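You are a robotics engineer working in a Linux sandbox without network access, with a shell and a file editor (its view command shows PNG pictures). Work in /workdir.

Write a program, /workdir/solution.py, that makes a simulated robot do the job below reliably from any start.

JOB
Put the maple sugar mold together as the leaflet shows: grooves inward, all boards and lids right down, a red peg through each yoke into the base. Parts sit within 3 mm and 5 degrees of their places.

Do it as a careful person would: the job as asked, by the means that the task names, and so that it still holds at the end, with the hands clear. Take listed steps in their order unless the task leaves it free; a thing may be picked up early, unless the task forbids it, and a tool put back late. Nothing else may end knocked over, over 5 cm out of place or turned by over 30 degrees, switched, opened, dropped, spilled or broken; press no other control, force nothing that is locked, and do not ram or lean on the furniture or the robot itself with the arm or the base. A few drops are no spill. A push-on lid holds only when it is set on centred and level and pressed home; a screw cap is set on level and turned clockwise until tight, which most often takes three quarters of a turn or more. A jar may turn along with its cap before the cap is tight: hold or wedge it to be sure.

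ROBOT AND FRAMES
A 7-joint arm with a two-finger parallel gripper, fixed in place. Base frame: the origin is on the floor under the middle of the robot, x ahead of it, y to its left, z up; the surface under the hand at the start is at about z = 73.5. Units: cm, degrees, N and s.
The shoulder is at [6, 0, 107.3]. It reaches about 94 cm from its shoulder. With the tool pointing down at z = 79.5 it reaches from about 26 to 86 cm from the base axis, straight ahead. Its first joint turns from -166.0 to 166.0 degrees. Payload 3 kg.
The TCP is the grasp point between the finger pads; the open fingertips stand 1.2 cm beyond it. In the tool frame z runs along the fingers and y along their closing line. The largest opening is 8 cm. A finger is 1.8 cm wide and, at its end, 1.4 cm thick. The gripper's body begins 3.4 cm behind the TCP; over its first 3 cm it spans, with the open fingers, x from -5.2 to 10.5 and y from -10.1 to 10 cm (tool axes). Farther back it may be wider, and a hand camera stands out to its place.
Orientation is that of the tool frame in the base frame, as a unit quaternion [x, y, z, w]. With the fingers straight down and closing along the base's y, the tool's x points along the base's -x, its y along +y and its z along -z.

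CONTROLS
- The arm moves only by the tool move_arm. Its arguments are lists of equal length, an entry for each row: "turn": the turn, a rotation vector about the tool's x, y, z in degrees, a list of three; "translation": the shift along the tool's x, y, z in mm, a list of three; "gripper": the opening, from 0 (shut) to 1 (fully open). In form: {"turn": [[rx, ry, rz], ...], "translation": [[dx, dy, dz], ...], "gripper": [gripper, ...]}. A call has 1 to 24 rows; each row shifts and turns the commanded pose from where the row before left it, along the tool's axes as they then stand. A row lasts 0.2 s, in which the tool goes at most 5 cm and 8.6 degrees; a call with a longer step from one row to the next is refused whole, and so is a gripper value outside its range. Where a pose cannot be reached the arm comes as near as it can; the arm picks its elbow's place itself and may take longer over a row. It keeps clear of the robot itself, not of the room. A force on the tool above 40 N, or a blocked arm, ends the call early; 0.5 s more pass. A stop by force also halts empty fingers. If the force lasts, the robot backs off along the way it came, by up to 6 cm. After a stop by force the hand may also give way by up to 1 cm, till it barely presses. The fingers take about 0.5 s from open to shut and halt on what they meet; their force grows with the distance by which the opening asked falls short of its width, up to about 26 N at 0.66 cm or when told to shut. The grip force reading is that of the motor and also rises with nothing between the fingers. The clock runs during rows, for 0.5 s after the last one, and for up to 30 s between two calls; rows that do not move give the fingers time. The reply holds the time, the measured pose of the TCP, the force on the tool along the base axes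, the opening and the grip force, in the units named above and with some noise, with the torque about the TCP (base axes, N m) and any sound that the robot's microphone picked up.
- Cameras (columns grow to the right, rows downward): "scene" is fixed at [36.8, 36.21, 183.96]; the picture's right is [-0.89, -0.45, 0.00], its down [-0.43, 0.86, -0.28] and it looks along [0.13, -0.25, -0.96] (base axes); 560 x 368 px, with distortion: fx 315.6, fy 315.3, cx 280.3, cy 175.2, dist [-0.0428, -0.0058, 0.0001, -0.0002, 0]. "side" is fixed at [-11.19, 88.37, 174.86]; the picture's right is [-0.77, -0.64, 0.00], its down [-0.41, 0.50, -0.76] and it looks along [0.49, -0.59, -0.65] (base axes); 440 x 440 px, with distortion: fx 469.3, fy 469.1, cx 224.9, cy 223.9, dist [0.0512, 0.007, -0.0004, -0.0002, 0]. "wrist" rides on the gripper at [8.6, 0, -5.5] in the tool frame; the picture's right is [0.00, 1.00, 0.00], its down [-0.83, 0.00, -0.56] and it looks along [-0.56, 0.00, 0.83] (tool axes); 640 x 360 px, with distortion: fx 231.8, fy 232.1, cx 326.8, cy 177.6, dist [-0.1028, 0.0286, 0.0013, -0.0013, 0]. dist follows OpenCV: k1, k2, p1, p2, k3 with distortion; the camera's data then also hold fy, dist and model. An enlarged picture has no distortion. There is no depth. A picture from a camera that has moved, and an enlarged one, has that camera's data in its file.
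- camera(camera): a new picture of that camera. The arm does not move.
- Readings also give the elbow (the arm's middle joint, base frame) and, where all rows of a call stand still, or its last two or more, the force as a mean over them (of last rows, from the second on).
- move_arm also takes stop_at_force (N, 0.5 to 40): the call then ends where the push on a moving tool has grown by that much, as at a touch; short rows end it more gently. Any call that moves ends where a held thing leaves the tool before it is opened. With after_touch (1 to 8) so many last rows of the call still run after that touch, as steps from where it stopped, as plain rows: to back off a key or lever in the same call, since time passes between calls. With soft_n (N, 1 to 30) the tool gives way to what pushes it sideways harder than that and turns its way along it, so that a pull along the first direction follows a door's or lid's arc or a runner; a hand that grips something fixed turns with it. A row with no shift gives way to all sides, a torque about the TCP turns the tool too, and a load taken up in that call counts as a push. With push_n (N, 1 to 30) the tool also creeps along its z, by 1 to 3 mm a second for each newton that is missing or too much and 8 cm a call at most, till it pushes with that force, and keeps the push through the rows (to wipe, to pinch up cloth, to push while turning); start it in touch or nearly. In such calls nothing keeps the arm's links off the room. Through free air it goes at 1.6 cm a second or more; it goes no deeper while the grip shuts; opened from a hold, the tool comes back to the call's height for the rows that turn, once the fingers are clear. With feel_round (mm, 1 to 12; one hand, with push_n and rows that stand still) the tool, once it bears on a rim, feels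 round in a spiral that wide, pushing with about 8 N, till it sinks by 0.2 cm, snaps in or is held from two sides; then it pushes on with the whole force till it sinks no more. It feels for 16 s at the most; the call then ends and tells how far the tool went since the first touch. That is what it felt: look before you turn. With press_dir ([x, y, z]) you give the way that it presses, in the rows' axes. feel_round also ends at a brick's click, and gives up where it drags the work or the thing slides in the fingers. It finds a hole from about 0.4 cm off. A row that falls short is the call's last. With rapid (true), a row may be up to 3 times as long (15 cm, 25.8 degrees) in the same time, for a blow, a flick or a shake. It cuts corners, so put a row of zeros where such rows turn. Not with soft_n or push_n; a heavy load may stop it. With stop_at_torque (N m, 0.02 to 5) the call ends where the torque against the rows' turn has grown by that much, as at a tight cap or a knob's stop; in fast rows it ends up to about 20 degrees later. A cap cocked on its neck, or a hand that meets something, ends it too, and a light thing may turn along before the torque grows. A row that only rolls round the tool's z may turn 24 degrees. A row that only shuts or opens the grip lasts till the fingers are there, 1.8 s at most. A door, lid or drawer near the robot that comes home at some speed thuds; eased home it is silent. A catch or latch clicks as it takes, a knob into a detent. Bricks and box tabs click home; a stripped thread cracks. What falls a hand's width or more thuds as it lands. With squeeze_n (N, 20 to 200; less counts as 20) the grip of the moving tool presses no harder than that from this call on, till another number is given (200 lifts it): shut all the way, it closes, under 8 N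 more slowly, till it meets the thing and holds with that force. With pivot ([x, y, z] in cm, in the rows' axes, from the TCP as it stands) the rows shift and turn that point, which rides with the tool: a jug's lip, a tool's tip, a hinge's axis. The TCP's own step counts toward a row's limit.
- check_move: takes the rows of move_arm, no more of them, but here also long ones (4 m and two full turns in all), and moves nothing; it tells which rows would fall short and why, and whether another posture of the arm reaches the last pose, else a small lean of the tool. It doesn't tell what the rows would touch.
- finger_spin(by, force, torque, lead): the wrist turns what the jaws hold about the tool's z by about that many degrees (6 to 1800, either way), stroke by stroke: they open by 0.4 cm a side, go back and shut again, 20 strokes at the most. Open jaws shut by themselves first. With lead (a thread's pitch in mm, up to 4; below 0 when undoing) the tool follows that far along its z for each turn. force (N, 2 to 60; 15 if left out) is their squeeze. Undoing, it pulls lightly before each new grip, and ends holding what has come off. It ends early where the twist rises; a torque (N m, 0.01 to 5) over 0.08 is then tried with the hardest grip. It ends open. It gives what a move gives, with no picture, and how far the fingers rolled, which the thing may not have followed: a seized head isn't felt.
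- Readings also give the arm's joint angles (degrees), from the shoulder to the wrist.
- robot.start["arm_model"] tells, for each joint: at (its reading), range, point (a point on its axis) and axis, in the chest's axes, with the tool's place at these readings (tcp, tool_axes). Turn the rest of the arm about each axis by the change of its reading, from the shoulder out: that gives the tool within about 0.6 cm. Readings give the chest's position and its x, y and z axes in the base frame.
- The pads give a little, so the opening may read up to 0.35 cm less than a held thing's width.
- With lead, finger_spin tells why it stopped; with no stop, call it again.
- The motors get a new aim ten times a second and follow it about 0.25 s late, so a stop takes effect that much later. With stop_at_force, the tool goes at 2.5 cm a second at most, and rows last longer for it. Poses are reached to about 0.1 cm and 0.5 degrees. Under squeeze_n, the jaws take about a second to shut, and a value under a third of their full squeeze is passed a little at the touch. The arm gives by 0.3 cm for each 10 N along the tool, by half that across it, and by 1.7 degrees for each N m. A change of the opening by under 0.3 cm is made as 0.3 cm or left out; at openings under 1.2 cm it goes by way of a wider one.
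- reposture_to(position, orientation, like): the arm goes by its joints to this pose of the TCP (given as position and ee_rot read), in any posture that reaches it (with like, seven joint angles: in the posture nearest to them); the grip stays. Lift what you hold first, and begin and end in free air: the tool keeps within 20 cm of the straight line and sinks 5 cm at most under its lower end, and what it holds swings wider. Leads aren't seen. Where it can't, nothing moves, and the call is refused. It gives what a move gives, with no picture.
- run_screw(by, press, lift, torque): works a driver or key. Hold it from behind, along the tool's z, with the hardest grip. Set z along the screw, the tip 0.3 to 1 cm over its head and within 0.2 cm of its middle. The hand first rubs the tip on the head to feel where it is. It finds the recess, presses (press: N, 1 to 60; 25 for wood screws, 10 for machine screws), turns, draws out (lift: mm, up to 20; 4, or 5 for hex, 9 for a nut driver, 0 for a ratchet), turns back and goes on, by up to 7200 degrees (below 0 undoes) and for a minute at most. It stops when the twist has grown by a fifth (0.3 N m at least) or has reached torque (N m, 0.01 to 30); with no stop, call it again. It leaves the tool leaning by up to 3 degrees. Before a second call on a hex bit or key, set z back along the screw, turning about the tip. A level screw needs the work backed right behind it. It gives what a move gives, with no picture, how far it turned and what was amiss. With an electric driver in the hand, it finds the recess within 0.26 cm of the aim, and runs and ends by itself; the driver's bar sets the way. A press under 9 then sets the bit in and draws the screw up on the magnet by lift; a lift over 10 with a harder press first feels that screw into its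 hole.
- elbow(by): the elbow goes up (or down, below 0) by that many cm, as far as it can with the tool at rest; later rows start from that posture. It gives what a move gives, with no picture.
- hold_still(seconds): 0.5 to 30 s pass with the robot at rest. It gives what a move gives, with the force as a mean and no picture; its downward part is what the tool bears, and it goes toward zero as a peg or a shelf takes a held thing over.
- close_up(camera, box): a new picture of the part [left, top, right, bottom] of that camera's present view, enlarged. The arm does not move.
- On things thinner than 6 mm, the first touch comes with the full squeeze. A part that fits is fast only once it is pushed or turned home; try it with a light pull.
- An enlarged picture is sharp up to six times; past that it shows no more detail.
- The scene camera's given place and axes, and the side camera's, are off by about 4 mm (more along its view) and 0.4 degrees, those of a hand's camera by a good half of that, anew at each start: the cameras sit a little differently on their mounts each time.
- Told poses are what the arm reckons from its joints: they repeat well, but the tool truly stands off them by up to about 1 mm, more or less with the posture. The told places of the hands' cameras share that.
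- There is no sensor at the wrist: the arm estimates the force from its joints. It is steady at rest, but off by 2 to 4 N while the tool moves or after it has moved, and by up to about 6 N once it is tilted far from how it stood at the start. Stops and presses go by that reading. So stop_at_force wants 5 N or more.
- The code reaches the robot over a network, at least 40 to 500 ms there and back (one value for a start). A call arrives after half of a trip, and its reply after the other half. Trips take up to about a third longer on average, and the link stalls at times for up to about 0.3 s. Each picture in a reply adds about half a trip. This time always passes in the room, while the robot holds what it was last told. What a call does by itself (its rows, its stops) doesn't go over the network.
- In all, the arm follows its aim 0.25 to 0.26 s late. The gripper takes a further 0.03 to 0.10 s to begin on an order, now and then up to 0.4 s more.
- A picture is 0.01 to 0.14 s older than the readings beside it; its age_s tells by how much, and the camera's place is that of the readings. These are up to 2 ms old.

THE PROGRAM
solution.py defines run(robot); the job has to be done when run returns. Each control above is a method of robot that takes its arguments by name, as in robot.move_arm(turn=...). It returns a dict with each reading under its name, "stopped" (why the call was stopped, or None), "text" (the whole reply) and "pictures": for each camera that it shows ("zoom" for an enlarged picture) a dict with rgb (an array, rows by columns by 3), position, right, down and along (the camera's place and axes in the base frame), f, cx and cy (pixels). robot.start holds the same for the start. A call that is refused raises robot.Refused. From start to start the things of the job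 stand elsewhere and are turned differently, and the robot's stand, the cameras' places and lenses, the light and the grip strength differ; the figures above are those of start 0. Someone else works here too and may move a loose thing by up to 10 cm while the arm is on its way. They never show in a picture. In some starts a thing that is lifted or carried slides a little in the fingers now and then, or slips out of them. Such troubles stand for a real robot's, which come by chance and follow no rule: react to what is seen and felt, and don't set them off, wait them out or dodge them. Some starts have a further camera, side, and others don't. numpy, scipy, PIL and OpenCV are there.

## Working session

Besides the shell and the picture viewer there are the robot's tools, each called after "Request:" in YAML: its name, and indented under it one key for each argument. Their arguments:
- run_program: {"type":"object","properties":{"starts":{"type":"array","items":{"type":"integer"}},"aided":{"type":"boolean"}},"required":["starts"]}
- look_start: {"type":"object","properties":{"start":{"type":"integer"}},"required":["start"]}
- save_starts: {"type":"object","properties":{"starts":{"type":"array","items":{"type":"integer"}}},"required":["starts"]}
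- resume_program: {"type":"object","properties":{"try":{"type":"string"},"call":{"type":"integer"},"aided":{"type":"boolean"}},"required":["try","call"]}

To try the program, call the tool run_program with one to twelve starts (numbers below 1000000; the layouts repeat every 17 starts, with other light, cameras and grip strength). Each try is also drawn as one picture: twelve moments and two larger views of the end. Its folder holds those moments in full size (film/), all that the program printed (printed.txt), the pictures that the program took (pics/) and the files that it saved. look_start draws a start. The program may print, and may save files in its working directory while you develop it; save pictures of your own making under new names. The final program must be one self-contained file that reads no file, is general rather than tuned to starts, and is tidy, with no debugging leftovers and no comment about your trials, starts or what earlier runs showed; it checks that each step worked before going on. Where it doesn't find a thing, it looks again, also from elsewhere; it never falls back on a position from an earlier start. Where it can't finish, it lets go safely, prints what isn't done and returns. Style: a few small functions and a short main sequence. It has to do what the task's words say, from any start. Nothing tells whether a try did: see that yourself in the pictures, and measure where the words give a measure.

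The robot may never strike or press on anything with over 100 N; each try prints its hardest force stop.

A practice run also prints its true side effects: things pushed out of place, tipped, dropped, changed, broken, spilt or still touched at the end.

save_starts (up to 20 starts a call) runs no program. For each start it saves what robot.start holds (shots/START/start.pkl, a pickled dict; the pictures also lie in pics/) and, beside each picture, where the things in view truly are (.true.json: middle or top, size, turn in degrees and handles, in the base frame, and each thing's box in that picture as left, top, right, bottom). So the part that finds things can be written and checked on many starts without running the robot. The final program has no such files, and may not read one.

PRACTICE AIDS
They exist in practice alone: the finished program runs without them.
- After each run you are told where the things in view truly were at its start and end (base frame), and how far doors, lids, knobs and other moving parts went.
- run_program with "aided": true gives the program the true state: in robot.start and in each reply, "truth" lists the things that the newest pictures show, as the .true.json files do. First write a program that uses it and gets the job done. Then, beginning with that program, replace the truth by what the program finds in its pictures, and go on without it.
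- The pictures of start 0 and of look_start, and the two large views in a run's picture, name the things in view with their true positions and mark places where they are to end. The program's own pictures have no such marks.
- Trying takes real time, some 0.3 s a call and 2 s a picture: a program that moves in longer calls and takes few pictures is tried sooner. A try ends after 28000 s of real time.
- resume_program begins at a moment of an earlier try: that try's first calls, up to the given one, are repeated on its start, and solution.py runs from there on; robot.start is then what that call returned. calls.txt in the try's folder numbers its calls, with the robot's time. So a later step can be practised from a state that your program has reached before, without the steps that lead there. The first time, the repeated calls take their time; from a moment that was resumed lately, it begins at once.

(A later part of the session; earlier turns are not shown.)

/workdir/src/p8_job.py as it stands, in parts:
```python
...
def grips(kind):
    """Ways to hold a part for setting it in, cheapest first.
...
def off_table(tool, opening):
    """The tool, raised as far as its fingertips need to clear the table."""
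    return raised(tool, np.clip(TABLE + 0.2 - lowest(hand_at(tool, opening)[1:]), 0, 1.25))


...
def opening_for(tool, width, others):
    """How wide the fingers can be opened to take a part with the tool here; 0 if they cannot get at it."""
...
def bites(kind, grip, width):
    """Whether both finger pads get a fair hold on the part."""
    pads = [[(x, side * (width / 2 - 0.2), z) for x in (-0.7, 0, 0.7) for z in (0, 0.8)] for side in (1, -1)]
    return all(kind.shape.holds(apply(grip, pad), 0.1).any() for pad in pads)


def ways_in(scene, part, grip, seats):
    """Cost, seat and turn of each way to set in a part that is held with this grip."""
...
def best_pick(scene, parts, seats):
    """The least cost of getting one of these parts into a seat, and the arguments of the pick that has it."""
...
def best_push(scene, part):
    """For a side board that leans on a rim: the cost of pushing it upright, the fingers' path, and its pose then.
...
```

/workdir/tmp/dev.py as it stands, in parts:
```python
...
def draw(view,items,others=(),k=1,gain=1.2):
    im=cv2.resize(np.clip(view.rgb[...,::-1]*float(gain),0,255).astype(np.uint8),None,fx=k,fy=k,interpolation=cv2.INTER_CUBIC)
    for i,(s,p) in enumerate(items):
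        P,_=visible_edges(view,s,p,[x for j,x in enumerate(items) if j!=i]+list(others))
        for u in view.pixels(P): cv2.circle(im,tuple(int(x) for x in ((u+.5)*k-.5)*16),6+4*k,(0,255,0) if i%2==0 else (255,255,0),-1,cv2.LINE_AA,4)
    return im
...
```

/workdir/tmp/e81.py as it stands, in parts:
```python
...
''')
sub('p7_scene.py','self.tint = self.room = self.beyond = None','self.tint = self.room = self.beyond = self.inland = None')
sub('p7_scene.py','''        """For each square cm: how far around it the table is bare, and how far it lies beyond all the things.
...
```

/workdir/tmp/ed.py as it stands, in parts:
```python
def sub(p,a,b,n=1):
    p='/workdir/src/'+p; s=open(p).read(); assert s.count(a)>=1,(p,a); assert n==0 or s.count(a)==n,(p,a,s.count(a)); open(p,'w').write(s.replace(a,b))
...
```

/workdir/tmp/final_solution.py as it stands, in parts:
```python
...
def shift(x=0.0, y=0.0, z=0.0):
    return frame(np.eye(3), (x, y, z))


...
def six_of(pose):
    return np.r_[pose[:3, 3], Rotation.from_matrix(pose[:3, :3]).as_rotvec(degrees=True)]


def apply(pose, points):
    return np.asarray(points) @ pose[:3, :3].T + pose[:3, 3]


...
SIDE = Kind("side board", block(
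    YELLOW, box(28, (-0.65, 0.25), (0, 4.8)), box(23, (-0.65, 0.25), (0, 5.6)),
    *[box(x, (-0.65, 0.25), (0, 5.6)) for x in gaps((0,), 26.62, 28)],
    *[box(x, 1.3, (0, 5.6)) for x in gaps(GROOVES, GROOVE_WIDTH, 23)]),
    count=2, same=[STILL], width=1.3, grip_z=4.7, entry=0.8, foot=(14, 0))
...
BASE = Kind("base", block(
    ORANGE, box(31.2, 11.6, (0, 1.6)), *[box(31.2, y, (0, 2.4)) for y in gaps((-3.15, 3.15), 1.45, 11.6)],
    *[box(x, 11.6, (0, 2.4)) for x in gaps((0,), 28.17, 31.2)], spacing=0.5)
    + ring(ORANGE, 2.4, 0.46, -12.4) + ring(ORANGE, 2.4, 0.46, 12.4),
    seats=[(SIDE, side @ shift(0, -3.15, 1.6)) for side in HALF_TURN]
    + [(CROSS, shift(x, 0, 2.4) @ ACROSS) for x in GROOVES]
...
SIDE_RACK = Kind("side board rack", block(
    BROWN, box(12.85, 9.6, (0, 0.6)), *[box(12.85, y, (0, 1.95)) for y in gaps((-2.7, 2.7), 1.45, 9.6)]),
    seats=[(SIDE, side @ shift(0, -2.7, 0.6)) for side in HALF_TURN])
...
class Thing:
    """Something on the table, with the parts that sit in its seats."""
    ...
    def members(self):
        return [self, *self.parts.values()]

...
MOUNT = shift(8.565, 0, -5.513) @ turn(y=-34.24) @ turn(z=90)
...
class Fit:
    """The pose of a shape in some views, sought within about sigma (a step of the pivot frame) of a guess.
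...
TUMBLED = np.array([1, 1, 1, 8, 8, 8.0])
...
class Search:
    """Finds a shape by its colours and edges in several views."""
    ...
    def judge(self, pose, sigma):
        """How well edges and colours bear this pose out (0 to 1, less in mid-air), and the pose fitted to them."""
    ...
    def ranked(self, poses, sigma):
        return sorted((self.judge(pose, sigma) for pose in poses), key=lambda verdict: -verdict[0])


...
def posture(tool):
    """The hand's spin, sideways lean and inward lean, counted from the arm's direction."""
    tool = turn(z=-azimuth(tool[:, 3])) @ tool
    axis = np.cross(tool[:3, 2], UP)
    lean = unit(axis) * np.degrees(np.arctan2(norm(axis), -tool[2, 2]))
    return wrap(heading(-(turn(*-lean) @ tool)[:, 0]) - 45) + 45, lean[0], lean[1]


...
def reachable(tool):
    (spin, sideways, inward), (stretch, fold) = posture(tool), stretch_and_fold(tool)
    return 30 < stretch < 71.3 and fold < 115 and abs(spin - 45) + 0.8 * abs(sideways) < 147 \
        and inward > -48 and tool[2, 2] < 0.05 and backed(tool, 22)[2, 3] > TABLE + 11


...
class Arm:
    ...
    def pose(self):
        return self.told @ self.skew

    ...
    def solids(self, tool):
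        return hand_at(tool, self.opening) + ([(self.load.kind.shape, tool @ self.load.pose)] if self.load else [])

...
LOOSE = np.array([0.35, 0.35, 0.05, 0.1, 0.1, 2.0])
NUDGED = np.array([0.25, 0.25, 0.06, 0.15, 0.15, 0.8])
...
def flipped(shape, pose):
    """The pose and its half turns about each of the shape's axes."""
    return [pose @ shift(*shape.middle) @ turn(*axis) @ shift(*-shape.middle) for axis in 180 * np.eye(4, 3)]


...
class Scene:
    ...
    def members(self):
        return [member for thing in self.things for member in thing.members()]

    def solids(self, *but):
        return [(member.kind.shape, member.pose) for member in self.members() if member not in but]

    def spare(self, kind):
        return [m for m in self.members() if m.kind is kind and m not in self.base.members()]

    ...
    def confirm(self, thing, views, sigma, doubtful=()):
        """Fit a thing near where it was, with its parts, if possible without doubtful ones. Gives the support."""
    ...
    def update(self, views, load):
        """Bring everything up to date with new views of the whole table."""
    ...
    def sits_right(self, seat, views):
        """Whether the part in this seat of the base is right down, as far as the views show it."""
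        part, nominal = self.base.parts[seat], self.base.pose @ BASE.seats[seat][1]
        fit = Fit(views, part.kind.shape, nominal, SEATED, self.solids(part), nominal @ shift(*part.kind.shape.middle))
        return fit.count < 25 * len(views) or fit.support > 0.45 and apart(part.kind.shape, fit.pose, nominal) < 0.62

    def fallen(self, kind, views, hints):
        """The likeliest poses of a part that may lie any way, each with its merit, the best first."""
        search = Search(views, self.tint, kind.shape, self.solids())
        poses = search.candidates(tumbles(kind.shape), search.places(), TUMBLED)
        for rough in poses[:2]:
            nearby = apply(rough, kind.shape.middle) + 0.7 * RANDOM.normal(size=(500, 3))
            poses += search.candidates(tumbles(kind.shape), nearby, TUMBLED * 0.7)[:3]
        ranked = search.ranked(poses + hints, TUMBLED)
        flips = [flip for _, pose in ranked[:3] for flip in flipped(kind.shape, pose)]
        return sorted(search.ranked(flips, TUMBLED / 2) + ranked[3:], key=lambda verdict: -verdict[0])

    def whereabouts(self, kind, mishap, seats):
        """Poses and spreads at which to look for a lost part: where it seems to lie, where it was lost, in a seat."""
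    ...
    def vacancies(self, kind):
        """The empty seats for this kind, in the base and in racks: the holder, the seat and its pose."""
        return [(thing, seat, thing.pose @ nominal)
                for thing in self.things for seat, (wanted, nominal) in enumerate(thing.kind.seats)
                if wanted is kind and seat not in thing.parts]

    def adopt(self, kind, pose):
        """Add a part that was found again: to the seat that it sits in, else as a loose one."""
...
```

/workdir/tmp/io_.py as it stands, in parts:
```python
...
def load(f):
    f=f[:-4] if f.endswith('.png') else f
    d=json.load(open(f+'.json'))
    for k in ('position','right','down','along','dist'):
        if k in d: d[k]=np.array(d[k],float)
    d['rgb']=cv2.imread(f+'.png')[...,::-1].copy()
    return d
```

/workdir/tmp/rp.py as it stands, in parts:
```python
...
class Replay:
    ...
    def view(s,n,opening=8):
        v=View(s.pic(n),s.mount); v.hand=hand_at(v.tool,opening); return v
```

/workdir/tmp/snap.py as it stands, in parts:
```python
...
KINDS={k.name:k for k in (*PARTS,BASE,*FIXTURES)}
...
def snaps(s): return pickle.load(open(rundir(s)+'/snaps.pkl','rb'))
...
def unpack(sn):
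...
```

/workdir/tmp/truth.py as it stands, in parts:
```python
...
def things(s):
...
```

View /workdir/tmp/a.png

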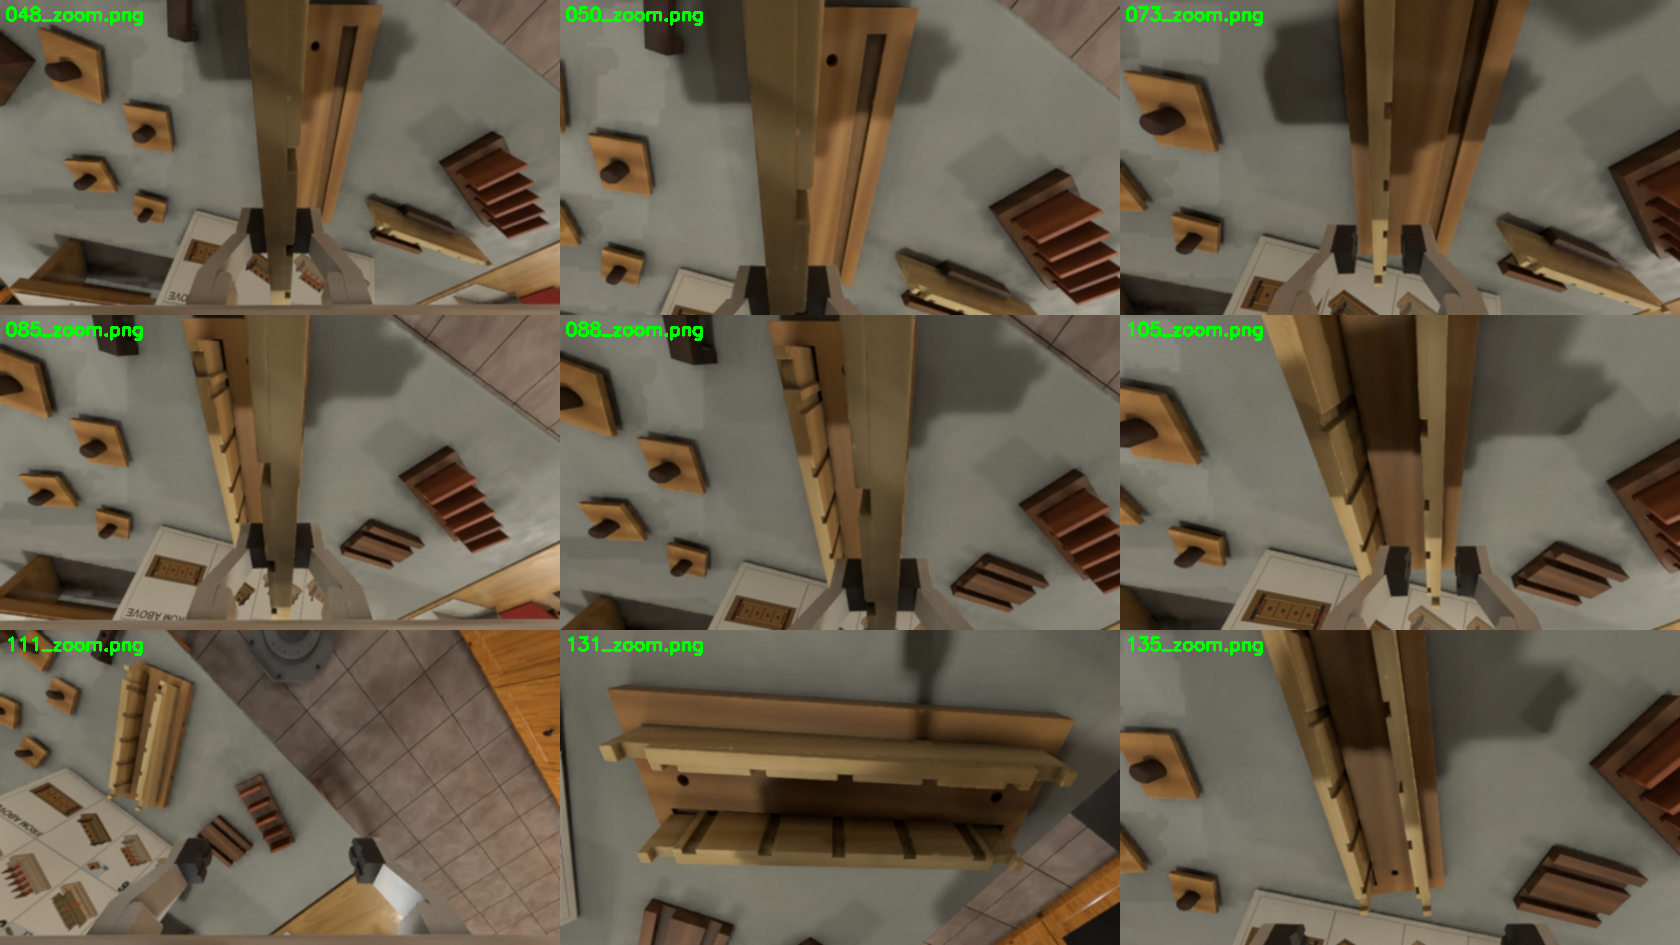

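```bash
cd /workdir; cat tmp/rp.py; cat src/p4_vision.py; cat runs/058_start350/pics/131_zoom.json
```

```text
from snap import *
from snap import _LOG
class Replay:
    def __init__(s,run):
        s.d=rundir(run); s.N=sorted(int(f.split('/')[-1].split('_')[0]) for f in glob.glob(s.d+'/pics/*zoom.png')); s.mount=MOUNT
        sc=Scene(); sc.update([s.view(n) for n in s.N[:4]],None); s.scene=sc
        fits=[Fit([s.view(n)],BASE.shape,sc.base.pose,[0.4,0.4,0.3,0.4,0.4,1],sc.solids(sc.base)) for n in s.N[4:9]]
        s.mount=calibrated_mount(fits); s.fits=fits
    def pic(s,n):
        j=json.load(open(f'{s.d}/pics/{n:03d}_zoom.json')); j['rgb']=cv2.imread(f'{s.d}/pics/{n:03d}_zoom.png')[...,::-1]; return j
    def view(s,n,opening=8):
        v=View(s.pic(n),s.mount); v.hand=hand_at(v.tool,opening); return v
# ---------------------------------------------------------------- fitting shapes to pictures

MOUNT = shift(8.565, 0, -5.513) @ turn(y=-34.24) @ turn(z=90)
LIGHT_AND_HUES = np.array([[1, 1, 1], [6, -6, 0], [0, 5, -5]], np.float32) / 3
RANDOM = np.random.default_rng(0)


class View:
    """An enlarged, undistorted picture from the wrist, with the poses of the tool and of the camera."""

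    def __init__(self, picture, mount):
        told = frame(np.c_[picture["right"], picture["down"], picture["along"]], picture["position"])
        self.tool = step(six_of(told)) @ inv(MOUNT)
        self.camera, self.hand = self.tool @ mount, []
        self.f, self.centre = picture["f"], np.array([picture["cx"], picture["cy"]])
        self.rgb = picture["rgb"].astype(np.float32)
        self.tones = np.log(cv2.GaussianBlur(self.rgb, (0, 0), 0.7) + 14) @ LIGHT_AND_HUES.T

    def pixels(self, points):
        seen = apply(inv(self.camera), points)
        return self.centre + self.f * seen[..., :2] / np.maximum(seen[..., 2:], 0.1)

    def covers(self, pixels, margin=3):
        return ((pixels > margin) & (pixels < np.array(self.rgb.shape[1::-1]) - 1 - margin)).all(-1)

    def sample(self, pixels):
        return cv2.remap(self.tones, pixels.astype(np.float32), None, cv2.INTER_LINEAR,
                         borderMode=cv2.BORDER_REPLICATE)


def visible_edges(view, shape, pose, others):
    """The points and tangents, in the base frame, of those edge samples that the view can show."""
    eye = view.camera[:3, 3]
    points, probes = (apply(pose, p) for p in shape.outline(apply(inv(pose), eye)))
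    keep = np.flatnonzero(view.covers(view.pixels(points)))
    for other, place in [(shape, pose), *view.hand, *others]:
        local = inv(place)
        keep = keep[~other.hides(apply(local, probes[keep]), apply(local, eye))]
    return points[keep], shape.tangents[keep] @ pose[:3, :3].T


def edge_profiles(view, points, tangents, pivot, reach):
    """Edge strength across each sample, and how a small step of the pivot frame moves the sample."""
    pixels = view.pixels(points)
    along = unit(view.pixels(points + 0.01 * tangents) - pixels)
    across = along[:, ::-1] * (1, -1)
    moves = [(view.pixels(apply(pivot @ step(d) @ inv(pivot), points)) - pixels) / 1e-3 for d in 1e-3 * np.eye(6)]
    line = pixels[:, None] + np.arange(-reach - 1, reach + 2)[:, None] * across[:, None]
    tones = np.mean([view.sample(line + k * along[:, None]) for k in (-3, -1.5, 0, 1.5, 3)], 0)
    return norm(tones[:, 2:] - tones[:, :-2], axis=2), dot(np.array(moves), across).T


def best_step(strength, motion, sigma):
    """Annealed random search for the step that lays the most samples on edges."""
    reach = strength.shape[1] // 2
    merit = strength ** 2 / (strength ** 2 + 0.15 ** 2)
    best, spread = np.zeros((1, 6)), 1.0
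    blur = max(1.0, np.median(norm(motion * sigma, axis=1)) / 4)
    for _ in range(5):
        wide = ndimage.gaussian_filter1d(ndimage.maximum_filter1d(merit, int(blur) | 1), max(blur / 2, 0.6))
        tries = np.r_[best, best[RANDOM.integers(len(best), size=900)] + RANDOM.normal(size=(900, 6)) * sigma * spread]
        column = np.clip(np.rint(tries @ motion.T).astype(int) + reach, 0, 2 * reach)
        score = wide[np.arange(len(wide)), column].mean(1) - 0.004 * ((tries / sigma) ** 2).sum(1)
        best, spread, blur = tries[np.argsort(-score)[:12]], spread * 0.5, max(1.0, blur * 0.55)
    return best[0]


def edge_peaks(strength):
    """For each column of the profiles: the place of its peak, if it is one, and the peak's merit."""
    left, mid, right = strength[:, :-2], strength[:, 1:-1], strength[:, 2:]
    peak = (mid > left) & (mid >= right)
    columns = np.arange(mid.shape[1]) - mid.shape[1] // 2
    places = columns + (right - left) / (2 * np.maximum(2 * mid - left - right, 1e-6))
    return np.where(peak, places, 99), peak * mid ** 2 / (mid ** 2 + 0.12 ** 2)


class Fit:
    """The pose of a shape in some views, sought within about sigma (a step of the pivot frame) of a guess.

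    support is the share of its edges that the pictures bear out, in the direction where that is least.
    """

    def __init__(self, views, shape, guess, sigma, others=(), pivot=None):
        self.views, self.guess, self.pivot = views, guess, guess if pivot is None else pivot
        self.pose, self.moved, self.information = guess, np.zeros(6), np.zeros((6, 6))
        self.support = self.share = 0.0
        sigma = np.array(sigma, float)
        for window in (None, 2.5, 1.5, 1.0):
            seen = [(view, *visible_edges(view, shape, self.pose, others)) for view in views]
            self.count = sum(len(points) for _, points, _ in seen)
            if self.count < 12:
                return
            strength, motion = self.profiles(seen, 6)
            if window:
                change = self.polish(strength, motion, sigma, window)
            else:
                reach = int(np.clip(3 * np.percentile(norm(motion * sigma, axis=1), 90), 6, 90))
                change = best_step(*self.profiles(seen, reach, 1 + self.count // 500), sigma)
            self.moved = six_of(step(self.moved) @ step(change))
            self.pose = self.pivot @ step(self.moved) @ inv(self.pivot) @ guess

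    def profiles(self, seen, reach, thin=1):
        each = [edge_profiles(view, points[::thin], tangents[::thin], self.pivot @ step(self.moved), reach)
                for view, points, tangents in seen if len(points)]
        return map(np.concatenate, zip(*each))

    def polish(self, strength, motion, sigma, window):
        """Robust least squares on the nearest edge peaks."""
        places, merit = edge_peaks(strength)
        change, rows = np.zeros(6), np.arange(len(places))
        for _ in range(6):
            miss = places - (motion @ change)[:, None]
            weights = merit * np.exp(-0.5 * (miss / window) ** 2)
            pick = weights.argmax(1)
            weighted = motion.T * weights[rows, pick] / 1.5 ** 2
            self.information = weighted @ motion
            change = change + np.linalg.solve(self.information + np.diag(sigma ** -2.0),
                                              weighted @ miss[rows, pick] - (self.moved + change) / sigma ** 2)
        matched, ways = (merit * (abs(miss) < 1.5)).max(1) > 0.4, unit(motion[:, :3])
        self.share, spare = matched.mean(), 6 * np.eye(3)
        self.support = eigvalsh(ways[matched].T @ ways[matched] + self.share * spare, ways.T @ ways + spare)[0]
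        return change

    def steadied(self, sigma):
        """The pose blended with a guess that is good to sigma, unless the picture contradicts it."""
        noise = inv(self.information + 1e-3 * np.eye(6)) + np.diag([0.01, 0.01, 0.01, 0.04, 0.04, 0.04]) ** 2
        prior = np.diag(np.square(sigma))
        weighted = np.linalg.solve(noise + prior, self.moved)
        if self.moved @ weighted > 20:
            return self.pose
        return self.pivot @ step(prior @ weighted) @ inv(self.pivot) @ self.guess


def calibrated_mount(fits):
    """The camera's seat on the hand that makes all these fits of one flat-lying thing agree."""
    arm_noise = 0.03 ** 2 * np.eye(6)
    weights = [np.linalg.cholesky(inv(inv(f.information) / 4 + arm_noise)).T for f in fits]
    seen = [inv(f.views[0].camera) @ f.pose for f in fits]
    lying = shift(*fits[0].pose[:2, 3], TABLE) @ turn(z=heading(fits[0].pose[:, 0]))

    def misfit(x):
        errors = [w @ six_of(inv(lying @ step(x[6:])) @ f.views[0].tool @ MOUNT @ step(x[:6]) @ s)
                  for w, f, s in zip(weights, fits, seen)]
        return np.concatenate([*errors, x / ([0.25] * 6 + [5, 5, 0.07, 0.06, 0.06, 5])])

    return MOUNT @ step(least_squares(misfit, np.zeros(12)).x[:6])


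{"position": [66.05, 4.91, 98.01], "right": [-0.885, -0.4657, -0.001], "down": [-0.3562, 0.6753, 0.6458], "along": [-0.3001, 0.5719, -0.7635], "f": 333.6, "cx": 323.5, "cy": 283.5, "age_s": 0.097}
```

```bash
cd /workdir/tmp; cat > t82.py <<'E'
from rp import *
r=Replay('058_start350'); sc=r.scene; print(six_of(inv(MOUNT)@r.mount))
sc.update([r.view(n) for n in r.N[:4]],None)
base=sc.base
for s in (0,1): base.parts[s]=Thing(SIDE,base.pose@BASE.seats[s][1])
for t in sc.things:
    if t.kind is SIDE_RACK: t.parts={}
import pickle; pickle.dump((r.mount,base.pose),open('m350.pkl','wb'))
ims=[]
for ns,op in (([105],2.3),([131],8),([135],8),([131,135],8)):
    views=[r.view(n,op) for n in ns]
    del _LOG[:]
    sc.confirm(base,views,NUDGED if len(ns)==1 else LOOSE,[0,1] if len(ns)>1 else [])
    for rep in range(2):
      for s in (0,1): print(ns,s,sc.sits_right(s,views))
    print('\n'.join(_LOG))
    if len(ns)==1: ims.append(cv2.resize(draw(views[0],[(m.kind.shape,m.pose) for m in base.members()]),(840,472)))
ims.append(ims[0]*0)
cv2.imwrite('a.png',np.vstack([np.hstack(ims[:2]),np.hstack(ims[2:])]))
E
python3 t82.py
```

```text
[ 0.15  0.04 -0.23  0.03  0.2  -0.16]Traceback (most recent call last):
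  File "/workdir/tmp/t82.py", line 12, in <module>
    del _LOG[:]
        ^^^^
NameError: name '_LOG' is not defined. Did you mean: 'LOG'?
```

View /workdir/tmp/a.png

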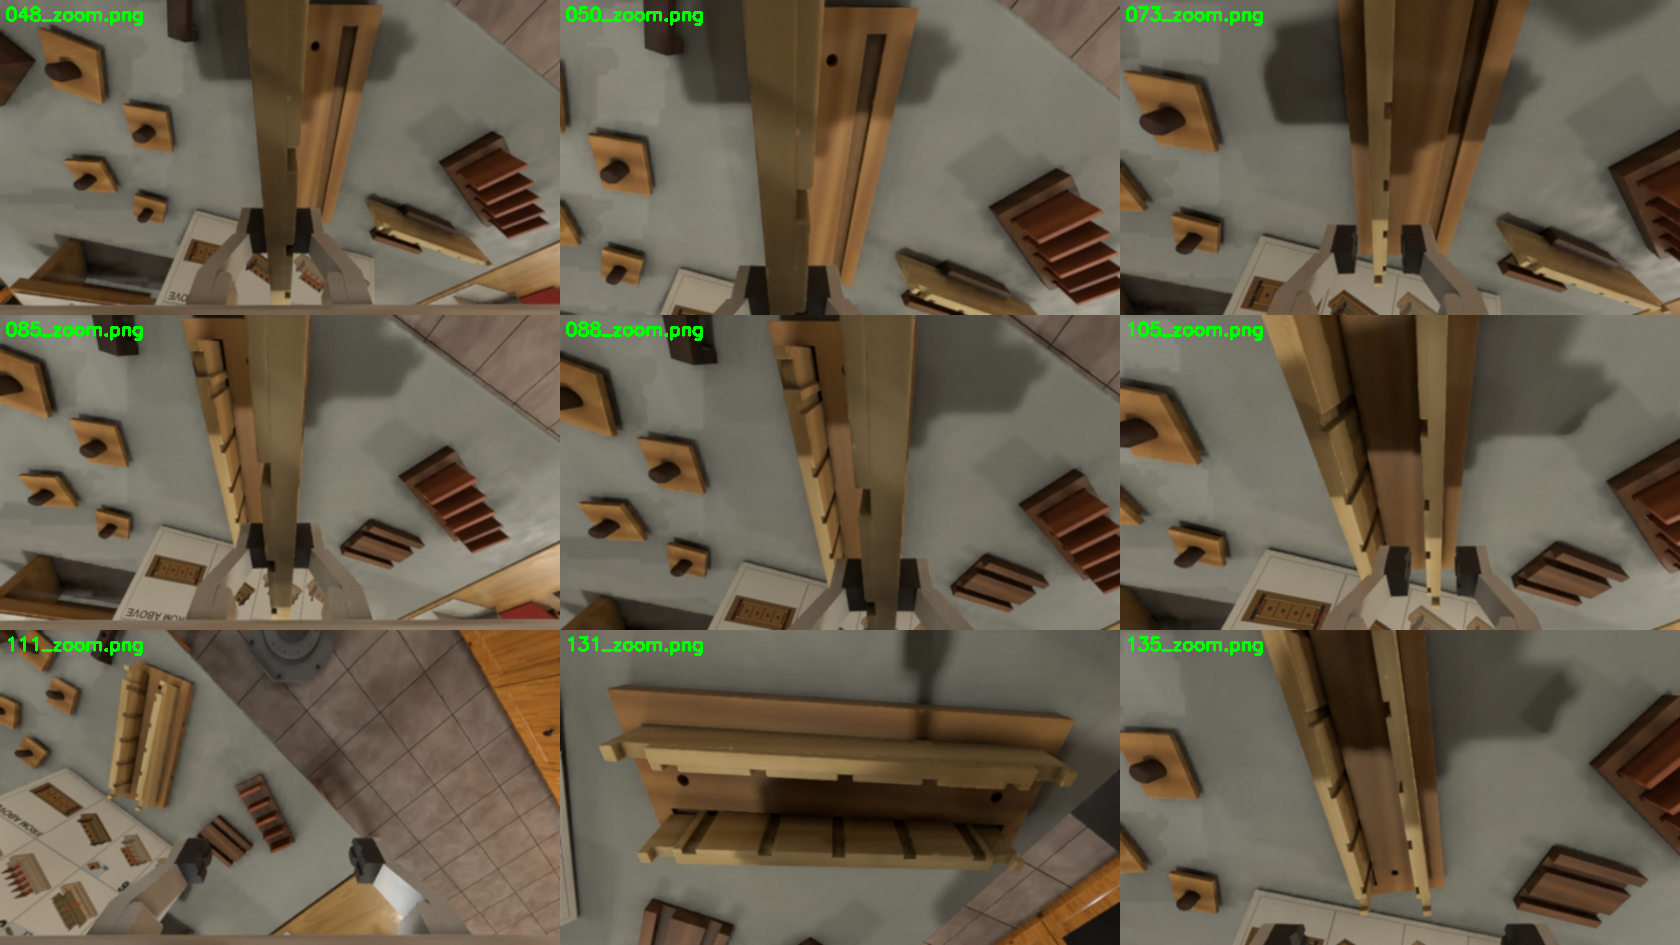

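```bash
cd /workdir/tmp; sed -i '1a from snap import _LOG' t82.py; python3 t82.py
```

```text
[ 0.15  0.04 -0.23  0.03  0.2  -0.16]
[105] 0 True
[105] 1 False
[105] 0 True
[105] 1 False
confirm base 0.76 548 [ 0.12 0.03 0.05 0.01 -0.01 -0.02] #0
sits 0 0.82 242 [ 0.04 -0.05 -0.04 -0.22 -0.29 0.09] 0.15 #0
sits 1 0.90 199 [-0.14 -0.01 0.52 -0.05 1.12 0.22] 0.82 #0
sits 0 0.81 242 [ 0.04 -0.05 -0.04 -0.23 -0.29 0.09] 0.15 #0
sits 1 0.90 198 [-0.14 -0.01 0.52 -0.05 1.12 0.22] 0.82 #0
[131] 0 True
[131] 1 False
[131] 0 True
[131] 1 False
confirm base 0.51 1083 [ 0.16 0.11 -0.08 0.1 0.47 0.05] #1
sits 0 0.74 254 [-0.17 -0.05 0.09 -0.17 -0.44 -0.02] 0.27 #1
sits 1 0.81 533 [-0.06 0. 0.38 0.37 2.2 0.18] 0.93 #1
sits 0 0.74 254 [-0.17 -0.05 0.09 -0.17 -0.44 -0.02] 0.28 #1
sits 1 0.81 533 [-0.06 0. 0.38 0.37 2.2 0.18] 0.93 #1
[135] 0 True
[135] 1 True
[135] 0 True
[135] 1 True
confirm base 0.70 883 [-0.09 -0.11 0.04 0.04 -0.21 -0.04] #2
sits 0 0.79 385 [ 0. -0.01 0.01 -0.41 -0.29 -0.05] 0.10 #2
sits 1 0.62 217 [-0.05 -0.1 0.35 0.91 -0.72 -0.17] 0.57 #2
sits 0 0.79 384 [ 0. -0.01 0.01 -0.41 -0.29 -0.05] 0.10 #2
sits 1 0.62 217 [-0.05 -0.1 0.36 0.88 -0.77 -0.16] 0.59 #2
[131, 135] 0 True
[131, 135] 1 False
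[131, 135] 0 True
[131, 135] 1 False
confirm base 0.83 541 [-0.04 0.02 0.04 0.07 -0.06 -0.09]
sits 0 0.80 638 [ 0.02 -0.03 -0. -0.39 -0.19 0.08] 0.09 #3
sits 1 0.82 783 [-0.23 -0.01 0.33 0.02 1.84 0.35] 0.84 #3
sits 0 0.81 637 [ 0.02 -0.03 -0. -0.37 -0.2 0.08] 0.09 #3
sits 1 0.82 783 [-0.23 -0.01 0.33 0.02 1.84 0.35] 0.84 #3
```

```bash
cd /workdir/tmp; cat > t83.py <<'E'
from rp import *
from snap import _LOG
r=Replay('058_start350'); sc=r.scene
sc.update([r.view(n) for n in r.N[:4]],None)
base=sc.base
for s in (0,1): base.parts[s]=Thing(SIDE,base.pose@BASE.seats[s][1])
for t in sc.things:
    if t.kind is SIDE_RACK: t.parts={}
sc.update([r.view(n) for n in (111,115,118,121)],None)
sc.confirm(base,[r.view(n) for n in (126,131)],LOOSE,[0,1])
part=base.parts.pop(1); seats=[p for _,_,p in sc.vacancies(SIDE)]
wh=sc.whereabouts(SIDE,part.pose[:2,3],seats)
print([(six_of(inv(part.pose)@p),s) for p,s in wh])
views=[r.view(n) for n in (135,138,142)]
for rep in range(2):
    res=sc.fallen(SIDE,views,[wh[0][0],part.pose])
    for m,p in res[:4]: print(round(m,3),six_of(inv(part.pose)@p))
sc.adopt(SIDE,res[0][1]); loose=sc.spare(SIDE); print(loose,[p.upright for p in loose])
print(best_push(sc,loose[0]), best_pick(sc,loose,[1]))
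pickle.dump([(t.kind.name,t.pose,{s:p.pose for s,p in t.parts.items()}) for t in sc.things],open('m350.pkl','wb'))
p=loose[0]
for cost,grip,roll in grips(SIDE)[:6]:
    tool=p.pose@roll@grip; o=sc.solids(p)
    op=opening_for(tool,1.3,o); held=inv(p.pose@roll)@off_table(tool,op)
    print(cost,np.array(posture(tool)),reachable(tool),op,[round(w[0],2) for w in ways_in(sc,p,held,[1])],bites(SIDE,held,1.3))
E
python3 t83.py; grep -n -B1 -A22 "def ranked" ../src/p5_search.py
```

```text
[(array([-0.34,  0.03,  0.31, -0.34,  1.77,  0.44]), 6), (array([ -22.94,    8.99,    4.76,   76.13, -127.22,  -48.52]), 6), (array([-18.96,  12.25,   8.01,  82.84, -90.72, -26.33]), 6), (array([-0.33,  0.05,  0.31, -0.15,  1.72,  0.43]), 6)]
0.819 [  -0.19   -0.01    6.      0.58 -178.5     0.94]
0.817 [  -0.19   -0.01    6.      0.58 -178.5     0.94]
0.815 [  -0.19   -0.01    6.      0.58 -178.5     0.95]
0.784 [-0.34 -0.07  0.4  -0.58  1.49  0.37]
0.819 [  -0.19   -0.01    6.      0.58 -178.5     0.96]
0.818 [  -0.19   -0.01    6.      0.58 -178.5     0.95]
0.816 [  -0.19   -0.01    6.      0.58 -178.5     0.95]
0.788 [-0.34 -0.07  0.4  -0.58  1.48  0.37]
[<snap.Thing object at 0x7f9d00dba9f0>] [np.False_]
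None (inf, None)
0.0 [-125.56  -93.23  151.98] False 0 [np.float64(0.36)] True
0.0 [ 54.44 -93.23 151.98] False 0 [np.float64(0.02)] True
0.140625 [ 76.63 130.17 120.21] False 0 [np.float64(0.36)] True
0.140625 [ -38.01 -170.17   44.97] False 0 [np.float64(0.36)] True
0.140625 [ 141.99 -170.17   44.97] False 0 [np.float64(0.02)] True
0.140625 [-103.37  130.17  120.21] False 0 [np.float64(0.02)] True
158-
159:    def ranked(self, poses, sigma):
160-        return sorted((self.judge(pose, sigma) for pose in poses), key=lambda verdict: -verdict[0])
161-
```

```bash
cd /workdir; sed -n 42,161p src/p5_search.py
```

```text
def silhouette(view, shape, pose):
    mask = np.zeros(view.rgb.shape[:2], np.uint8)
    for corners in apply(pose, shape.corners).reshape(-1, 8, 3):
        if apply(inv(view.camera), corners)[:, 2].min() > 1:
            cv2.fillConvexPoly(mask, cv2.convexHull(np.rint(view.pixels(corners)).astype(np.int32)), 1)
    return cv2.dilate(mask, np.ones((3, 3))) > 0


def within(values, low, high, softness):
    return expit((values - low) / softness) * expit((high - values) / softness)


def evidence(view, tint, known):
    """For each pixel, what speaks for each colour and for edges of each direction, leaving out known things."""
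    light, tints = light_and_tint(view)
    hue, saturation = np.angle(tints - tint, deg=True), abs(tints - tint)
    light -= np.percentile(light[saturation <= np.percentile(saturation, 15)], 70)
    colours = np.zeros((*light.shape, len(COLOUR_RANGES)), np.float32)
    for colour, (hues, saturations, lights) in COLOUR_RANGES.items():
        plausible = within(saturation, *saturations, 0.015) * within(light, *lights, 0.06)
        likeness = 0.7 * within(hue, hues[0] - 7, hues[1] + 9, 2) + 0.3 * within(hue, *hues, 2)
        colours[..., colour] = plausible * likeness
    dy, dx = np.gradient(view.tones, axis=(0, 1))
    edges = np.dstack([dot(dx, dx), 2 * dot(dx, dy), dot(dy, dy)])
    maps = np.dstack([colours - 0.5, edges / (edges[..., :1] + edges[..., 2:] + 0.06 ** 2)])
    for shape, pose in known:
        maps[silhouette(view, shape, pose), np.bincount(shape.colours).argmax()] = 0
        traced = np.zeros(light.shape, np.uint8)
        for pixel in view.pixels(visible_edges(view, shape, pose, [])[0]):
            cv2.circle(traced, np.rint(pixel).astype(int).tolist(), 2, 1, -1)
        maps[traced > 0, -3:] = 0
    for shape, pose in view.hand:
        maps[silhouette(view, shape, pose)] = 0
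    maps = ndimage.gaussian_filter(maps, (1.5, 1.5, 0))
    maps[[0, -1]] = maps[:, [0, -1]] = 0
    return maps


class Search:
    """Finds a shape by its colours and edges in several views."""

    def __init__(self, views, tint, shape, known):
        self.views, self.shape, self.known = views, shape, known
        self.maps = [evidence(view, tint, known) for view in views]
        outward = shape.face_a + shape.face_b
        on_rod = ~outward.any(1)
        spokes = unit(RANDOM.normal(size=outward.shape) * (1, 1, 0)) * (shape.radii[:, None] + 0.7)
        outside = shape.points + np.where(on_rod[:, None], spokes, 0.6 * outward)
        free = RANDOM.permutation(np.flatnonzero(~shape.holds(outside, 0.3)))
        pick = free[np.argsort(np.arange(len(free)) % 7, kind="stable")][:96]
        self.colours = shape.colours[pick]
        self.probes = np.float32([(shape.points - 0.22 * outward)[pick], outside[pick], shape.points[pick],
                                  (shape.points + 0.2 * shape.tangents)[pick]])

    def score(self, poses, count=96):
        """High where the shape's colours fill its outline and end there, at edges."""
        if len(poses) > 500:
            return np.concatenate([self.score(some, count) for some in np.array_split(poses, 2)])
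        total, probes, colours = 0, self.probes[:, :count], self.colours[:count]
        for view, maps in zip(self.views, self.maps):
            local = np.float32(inv(view.camera) @ poses)
            seen = local[:, :3, :3] @ probes.reshape(-1, 3).T + local[:, :3, 3:]
            x, y = (view.f * seen[:, i] / np.maximum(seen[:, 2], 0.1) + view.centre[i] for i in (0, 1))
            cells = (np.clip(y + 0.5, 0, maps.shape[0] - 1).astype(np.int32) * maps.shape[1]
                     + np.clip(x + 0.5, 0, maps.shape[1] - 1).astype(np.int32)) * maps.shape[2]
            (inside, outside, edge, _), x, y = (np.split(a, 4, axis=1) for a in (cells, x, y))
            nx, ny, flat = y[3] - y[2], x[2] - x[3], maps.ravel()
            edge = edge + len(COLOUR_RANGES)
            across = flat[edge] * nx * nx + flat[edge + 1] * nx * ny + flat[edge + 2] * ny * ny
            across /= nx * nx + ny * ny + 1e-6
            total = total + (flat[inside + colours] - 0.6 * flat[outside + colours] + across).mean(1)
        return total

    def places(self):
        """Places on the table where the shape's colours show."""
        places = table_grid(0.8).reshape(-1, 3) + UP * min(3, self.shape.middle[2])
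        places = places[abs(norm(places[:, :2], axis=1) - 62) < 38]
        shown = sum(lookup(maps[..., np.unique(self.colours)].max(2), view.pixels(places))
                    for view, maps in zip(self.views, self.maps))
        return places[np.argsort(-shown)[:np.clip((shown > 0.15).sum(), 200, 4000)]]

    def candidates(self, stances, places, sigma):
        """The best poses after a random climb from these stances and places, the best first."""
        count = 30000
        poses = turns(RANDOM.uniform(0, 360, (count, 1)) * UP) @ RANDOM.choice(stances, count)
        poses[:, :2, 3] += (RANDOM.choice(places, count) - poses[:, :3, :3] @ self.shape.middle)[:, :2]
        poses[:, 2, 3] += TABLE
        poses = poses[np.argsort(-self.score(poses, 24))[:1500]]
        corners = np.c_[self.shape.corners, np.ones(len(self.shape.corners))]
        for keep, size in ((200, 1.0), (120, 0.8), (80, 0.6), (60, 0.45), (50, 0.3), (40, 0.2), (40, 0.15)):
            poses = poses[np.argsort(-self.score(poses))[:keep]]
            noise = RANDOM.normal(size=(keep, 30, 6)) * sigma * size * (np.arange(30) > 0)[:, None]
            tries = turns(noise[..., 3:]) @ poses[:, None]
            tries[..., :3, 3] += (poses[:, None] - tries)[..., :3, :] @ np.r_[self.shape.middle, 1] + noise[..., :3]
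            tries[..., 2, 3] += np.maximum(0, TABLE - 0.15 - (tries[..., 2, :] @ corners.T).min(-1))
            poses = tries[np.arange(keep), self.score(tries.reshape(-1, 4, 4)).reshape(keep, 30).argmax(1)]
        chosen = []
        for pose in poses[np.argsort(-self.score(poses))]:
            if all(apart(self.shape, pose, other) > 2 for other in chosen):
                chosen.append(pose)
        return chosen[:6]

    def judge(self, pose, sigma):
        """How well edges and colours bear this pose out (0 to 1, less in mid-air), and the pose fitted to them."""
        fit = Fit(self.views, self.shape, pose, sigma * 0.35, self.known, shift(*apply(pose, self.shape.middle)))
        inside = apply(fit.pose, self.probes[0])
        buried = np.zeros(len(inside), bool)
        for shape, place in self.known:
            buried |= shape.holds(apply(inv(place), inside), -0.1)
        if buried.mean() > (0.55 if self.shape is PEG.shape else 0.1):
            return 0, fit.pose
        shown = np.concatenate([lookup(maps, view.pixels(inside))[~buried, self.colours[~buried]]
                                for view, maps in zip(self.views, self.maps)])
        solid = [(self.shape, fit.pose)]
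        weight = 0.5 if lowest(solid) < TABLE + 1 or collides(solid, self.known, 1) else 0.3
        return weight * fit.support * (1 + shown.sum() / (abs(shown).sum() + 3)), fit.pose

    def ranked(self, poses, sigma):
        return sorted((self.judge(pose, sigma) for pose in poses), key=lambda verdict: -verdict[0])
```

```bash
cd /workdir/tmp; nproc; cat > t84.py <<'E'
from rp import *
from multiprocessing import Pool
def one(job):
    d,i=job
    if i<0:
        r=Replay('058_start350'); sc=r.scene; sc.things=[]
        for name,pose,parts in pickle.load(open('m350.pkl','rb')):
            if name!='side board':
                t=Thing(KINDS[name],pose,parts); sc.things.append(t)
        views=[r.view(n) for n in (135,138,142)]
    else:
        sc,views=unpack(pickle.load(open(d+'/snaps.pkl','rb'))[i])
    if not views: return None
    res=sc.fallen(SIDE,views,[])
    if res[0][0]<0.45: return None
    s=Search(views,sc.tint,SIDE.shape,sc.solids()); out=[]
    fl=flipped(SIDE.shape,res[0][1])
    for f in [fl[3]]+fl[:3]:
        m,p=s.judge(f,TUMBLED/2); fit=Fit(views,SIDE.shape,p,TUMBLED*.1,sc.solids(),shift(*apply(p,SIDE.shape.middle)))
        out.append('%.2f/%d/%.2f/%d'%(m,fit.count,fit.share,fit.count*(fit.share-.5)))
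    return '%s %d up=(%.1f %.1f) '%(d.split('/')[-1],i,res[0][1][2,1],res[0][1][2,2])+'  '.join(out)
jobs=[('x/350',-1)]
for d in sorted(glob.glob('/workdir/runs/0[2-5]*')):
    try: S=pickle.load(open(d+'/snaps.pkl','rb'))
    except Exception: continue
    idx=[i for i,s in enumerate(S) if s['what']=='seek' and s['kind']=='side board']
    jobs+=[(d,i) for i in idx[:2]]
print(len(jobs))
with Pool(4) as P:
    for x in P.imap(one,jobs):
        if x: print(x,flush=True)
E
OMP_NUM_THREADS=1 timeout 560 python3 t84.py
```

```text
2
31
350 -1 up=(-0.0 -1.0) 0.82/1152/0.85/404  0.29/918/0.60/92  0.79/1175/0.87/430  0.23/892/0.62/106
022_start6 3 up=(1.0 0.0) 0.86/1632/0.89/635  0.20/800/0.66/125  0.80/1627/0.85/565  0.45/804/0.74/194
022_start6 5 up=(0.9 0.4) 0.84/1332/0.91/540  0.48/534/0.61/57  0.81/1300/0.87/477  0.60/566/0.64/79
023_start10 3 up=(1.0 0.0) 0.86/1542/0.90/620  0.34/750/0.75/185  0.82/1546/0.86/559  0.41/741/0.86/265
023_start10 6 up=(1.0 0.0) 0.89/1382/0.93/598  0.26/634/0.81/194  0.85/1366/0.90/544  0.42/648/0.83/216
023_start6 3 up=(1.0 0.0) 0.86/1627/0.89/640  0.12/801/0.70/160  0.80/1626/0.85/577  0.51/805/0.79/233
023_start6 5 up=(1.0 -0.0) 0.85/1390/0.91/575  0.41/651/0.77/173  0.82/1403/0.87/522  0.49/640/0.85/225
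024_start10 3 up=(1.0 0.0) 0.88/1467/0.93/633  0.28/698/0.79/202  0.84/1465/0.89/577  0.38/697/0.84/233
024_start10 6 up=(0.0 1.0) 0.90/808/0.98/391  0.10/1133/0.50/0  0.88/764/0.94/339  0.16/1169/0.51/17
024_start12 3 up=(0.5 0.8) 0.85/1641/0.90/653  0.23/873/0.56/56  0.78/1615/0.85/569  0.29/906/0.57/62
024_start6 3 up=(1.0 0.0) 0.85/1617/0.88/619  0.22/810/0.74/191  0.80/1624/0.84/549  0.68/799/0.82/253
024_start6 6 up=(1.0 -0.0) 0.85/1470/0.91/605  0.31/624/0.67/104  0.78/1472/0.86/528  0.62/616/0.81/194
025_start5 30 up=(-0.0 -1.0) 0.50/685/0.70/138  0.10/1055/0.46/-38  0.44/703/0.70/141  0.07/1033/0.46/-43
034_start202 3 up=(-1.0 0.0) 0.90/786/0.94/349  0.04/1642/0.34/-264  0.73/796/0.84/267  0.06/1698/0.38/-204
034_start205 3 up=(0.0 1.0) 0.84/1203/0.90/486  0.13/984/0.55/46  0.78/1165/0.88/441  0.23/1032/0.53/31
034_start208 3 up=(-1.0 0.0) 0.97/582/0.98/282  0.07/1356/0.32/-243  0.70/599/0.84/201  0.08/1350/0.35/-206
034_start212 3 up=(0.9 -0.4) 0.88/1526/0.93/656  0.40/831/0.63/107  0.81/1562/0.86/568  0.59/801/0.72/177
034_start212 6 up=(1.0 -0.0) 0.90/1542/0.94/677  0.33/731/0.71/152  0.85/1562/0.89/614  0.35/726/0.76/189
034_start216 3 up=(0.9 -0.4) 0.83/1466/0.89/576  0.31/766/0.63/97  0.77/1483/0.84/511  0.42/738/0.69/140
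034_start216 6 up=(0.9 -0.4) 0.80/1655/0.85/578  0.30/856/0.63/110  0.73/1669/0.81/515  0.35/832/0.70/169
035_start216 3 up=(-0.0 1.0) 0.84/1201/0.92/500  0.11/1308/0.44/-79  0.82/1164/0.88/440  0.18/1351/0.45/-68
035_start220 3 up=(0.9 0.4) 0.88/1669/0.95/743  0.30/819/0.80/248  0.82/1645/0.90/660  0.36/849/0.85/296
036_start216 2 up=(0.9 -0.4) 0.79/1650/0.85/571  0.28/856/0.63/114  0.72/1667/0.81/509  0.36/826/0.71/177
057_start341 3 up=(-0.0 1.0) 0.81/1039/0.91/423  0.09/1088/0.43/-72  0.79/1018/0.85/354  0.14/1102/0.44/-61
057_start345 3 up=(-1.0 0.0) 0.90/803/0.92/340  0.07/1694/0.34/-276  0.62/810/0.79/234  0.08/1687/0.37/-219
```

```bash
cd /workdir/tmp; cat > e84.py <<'E'
from ed import *
sub('p7_scene.py','''        """The likeliest poses of a part that may lie any way, each with its merit, the best first."""''','''        """The likeliest poses of a part that may lie any way, each with its merit, the best first.

        Between poses that fit about equally well, an upright one is the likelier.
        """''')
sub('p7_scene.py','''        return sorted(search.ranked(flips, TUMBLED / 2) + ranked[3:], key=lambda verdict: -verdict[0])''','''        verdicts = search.ranked(flips, TUMBLED / 2) + ranked[3:]
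        return sorted(verdicts, key=lambda verdict: -verdict[0] - 0.07 * (verdict[1][2, 2] > 0.95))''')
E
python3 e84.py; python3 t83.py | cut -c1-260 | sed -n 2,12p; python3 final.py && python3 lint.py; cp final_solution.py ../solution.py; cp -r ../src src_059; cd ..; python3 -c "import solution"
```

```text
0.784 [-0.34 -0.07  0.4  -0.58  1.49  0.37]
0.784 [-0.34 -0.07  0.4  -0.58  1.49  0.37]
0.784 [-0.34 -0.07  0.4  -0.59  1.49  0.37]
0.784 [-0.34 -0.07  0.4  -0.58  1.49  0.37]
0.788 [-0.34 -0.07  0.4  -0.58  1.48  0.37]
0.788 [-0.34 -0.07  0.4  -0.59  1.49  0.37]
0.788 [-0.34 -0.07  0.4  -0.59  1.49  0.37]
0.788 [-0.34 -0.07  0.4  -0.58  1.49  0.37]
[<snap.Thing object at 0x7f11a4eb6b10>] [np.True_]
None (np.float64(0.049935099133507035), (<snap.Thing object at 0x7f11a4eb6b10>, array([[ 1. , -0. , -0. ,  0. ],
       [-0. , -1. ,  0. ,  0. ],
1770 lines; longest 120
unused def run
over120 0
```

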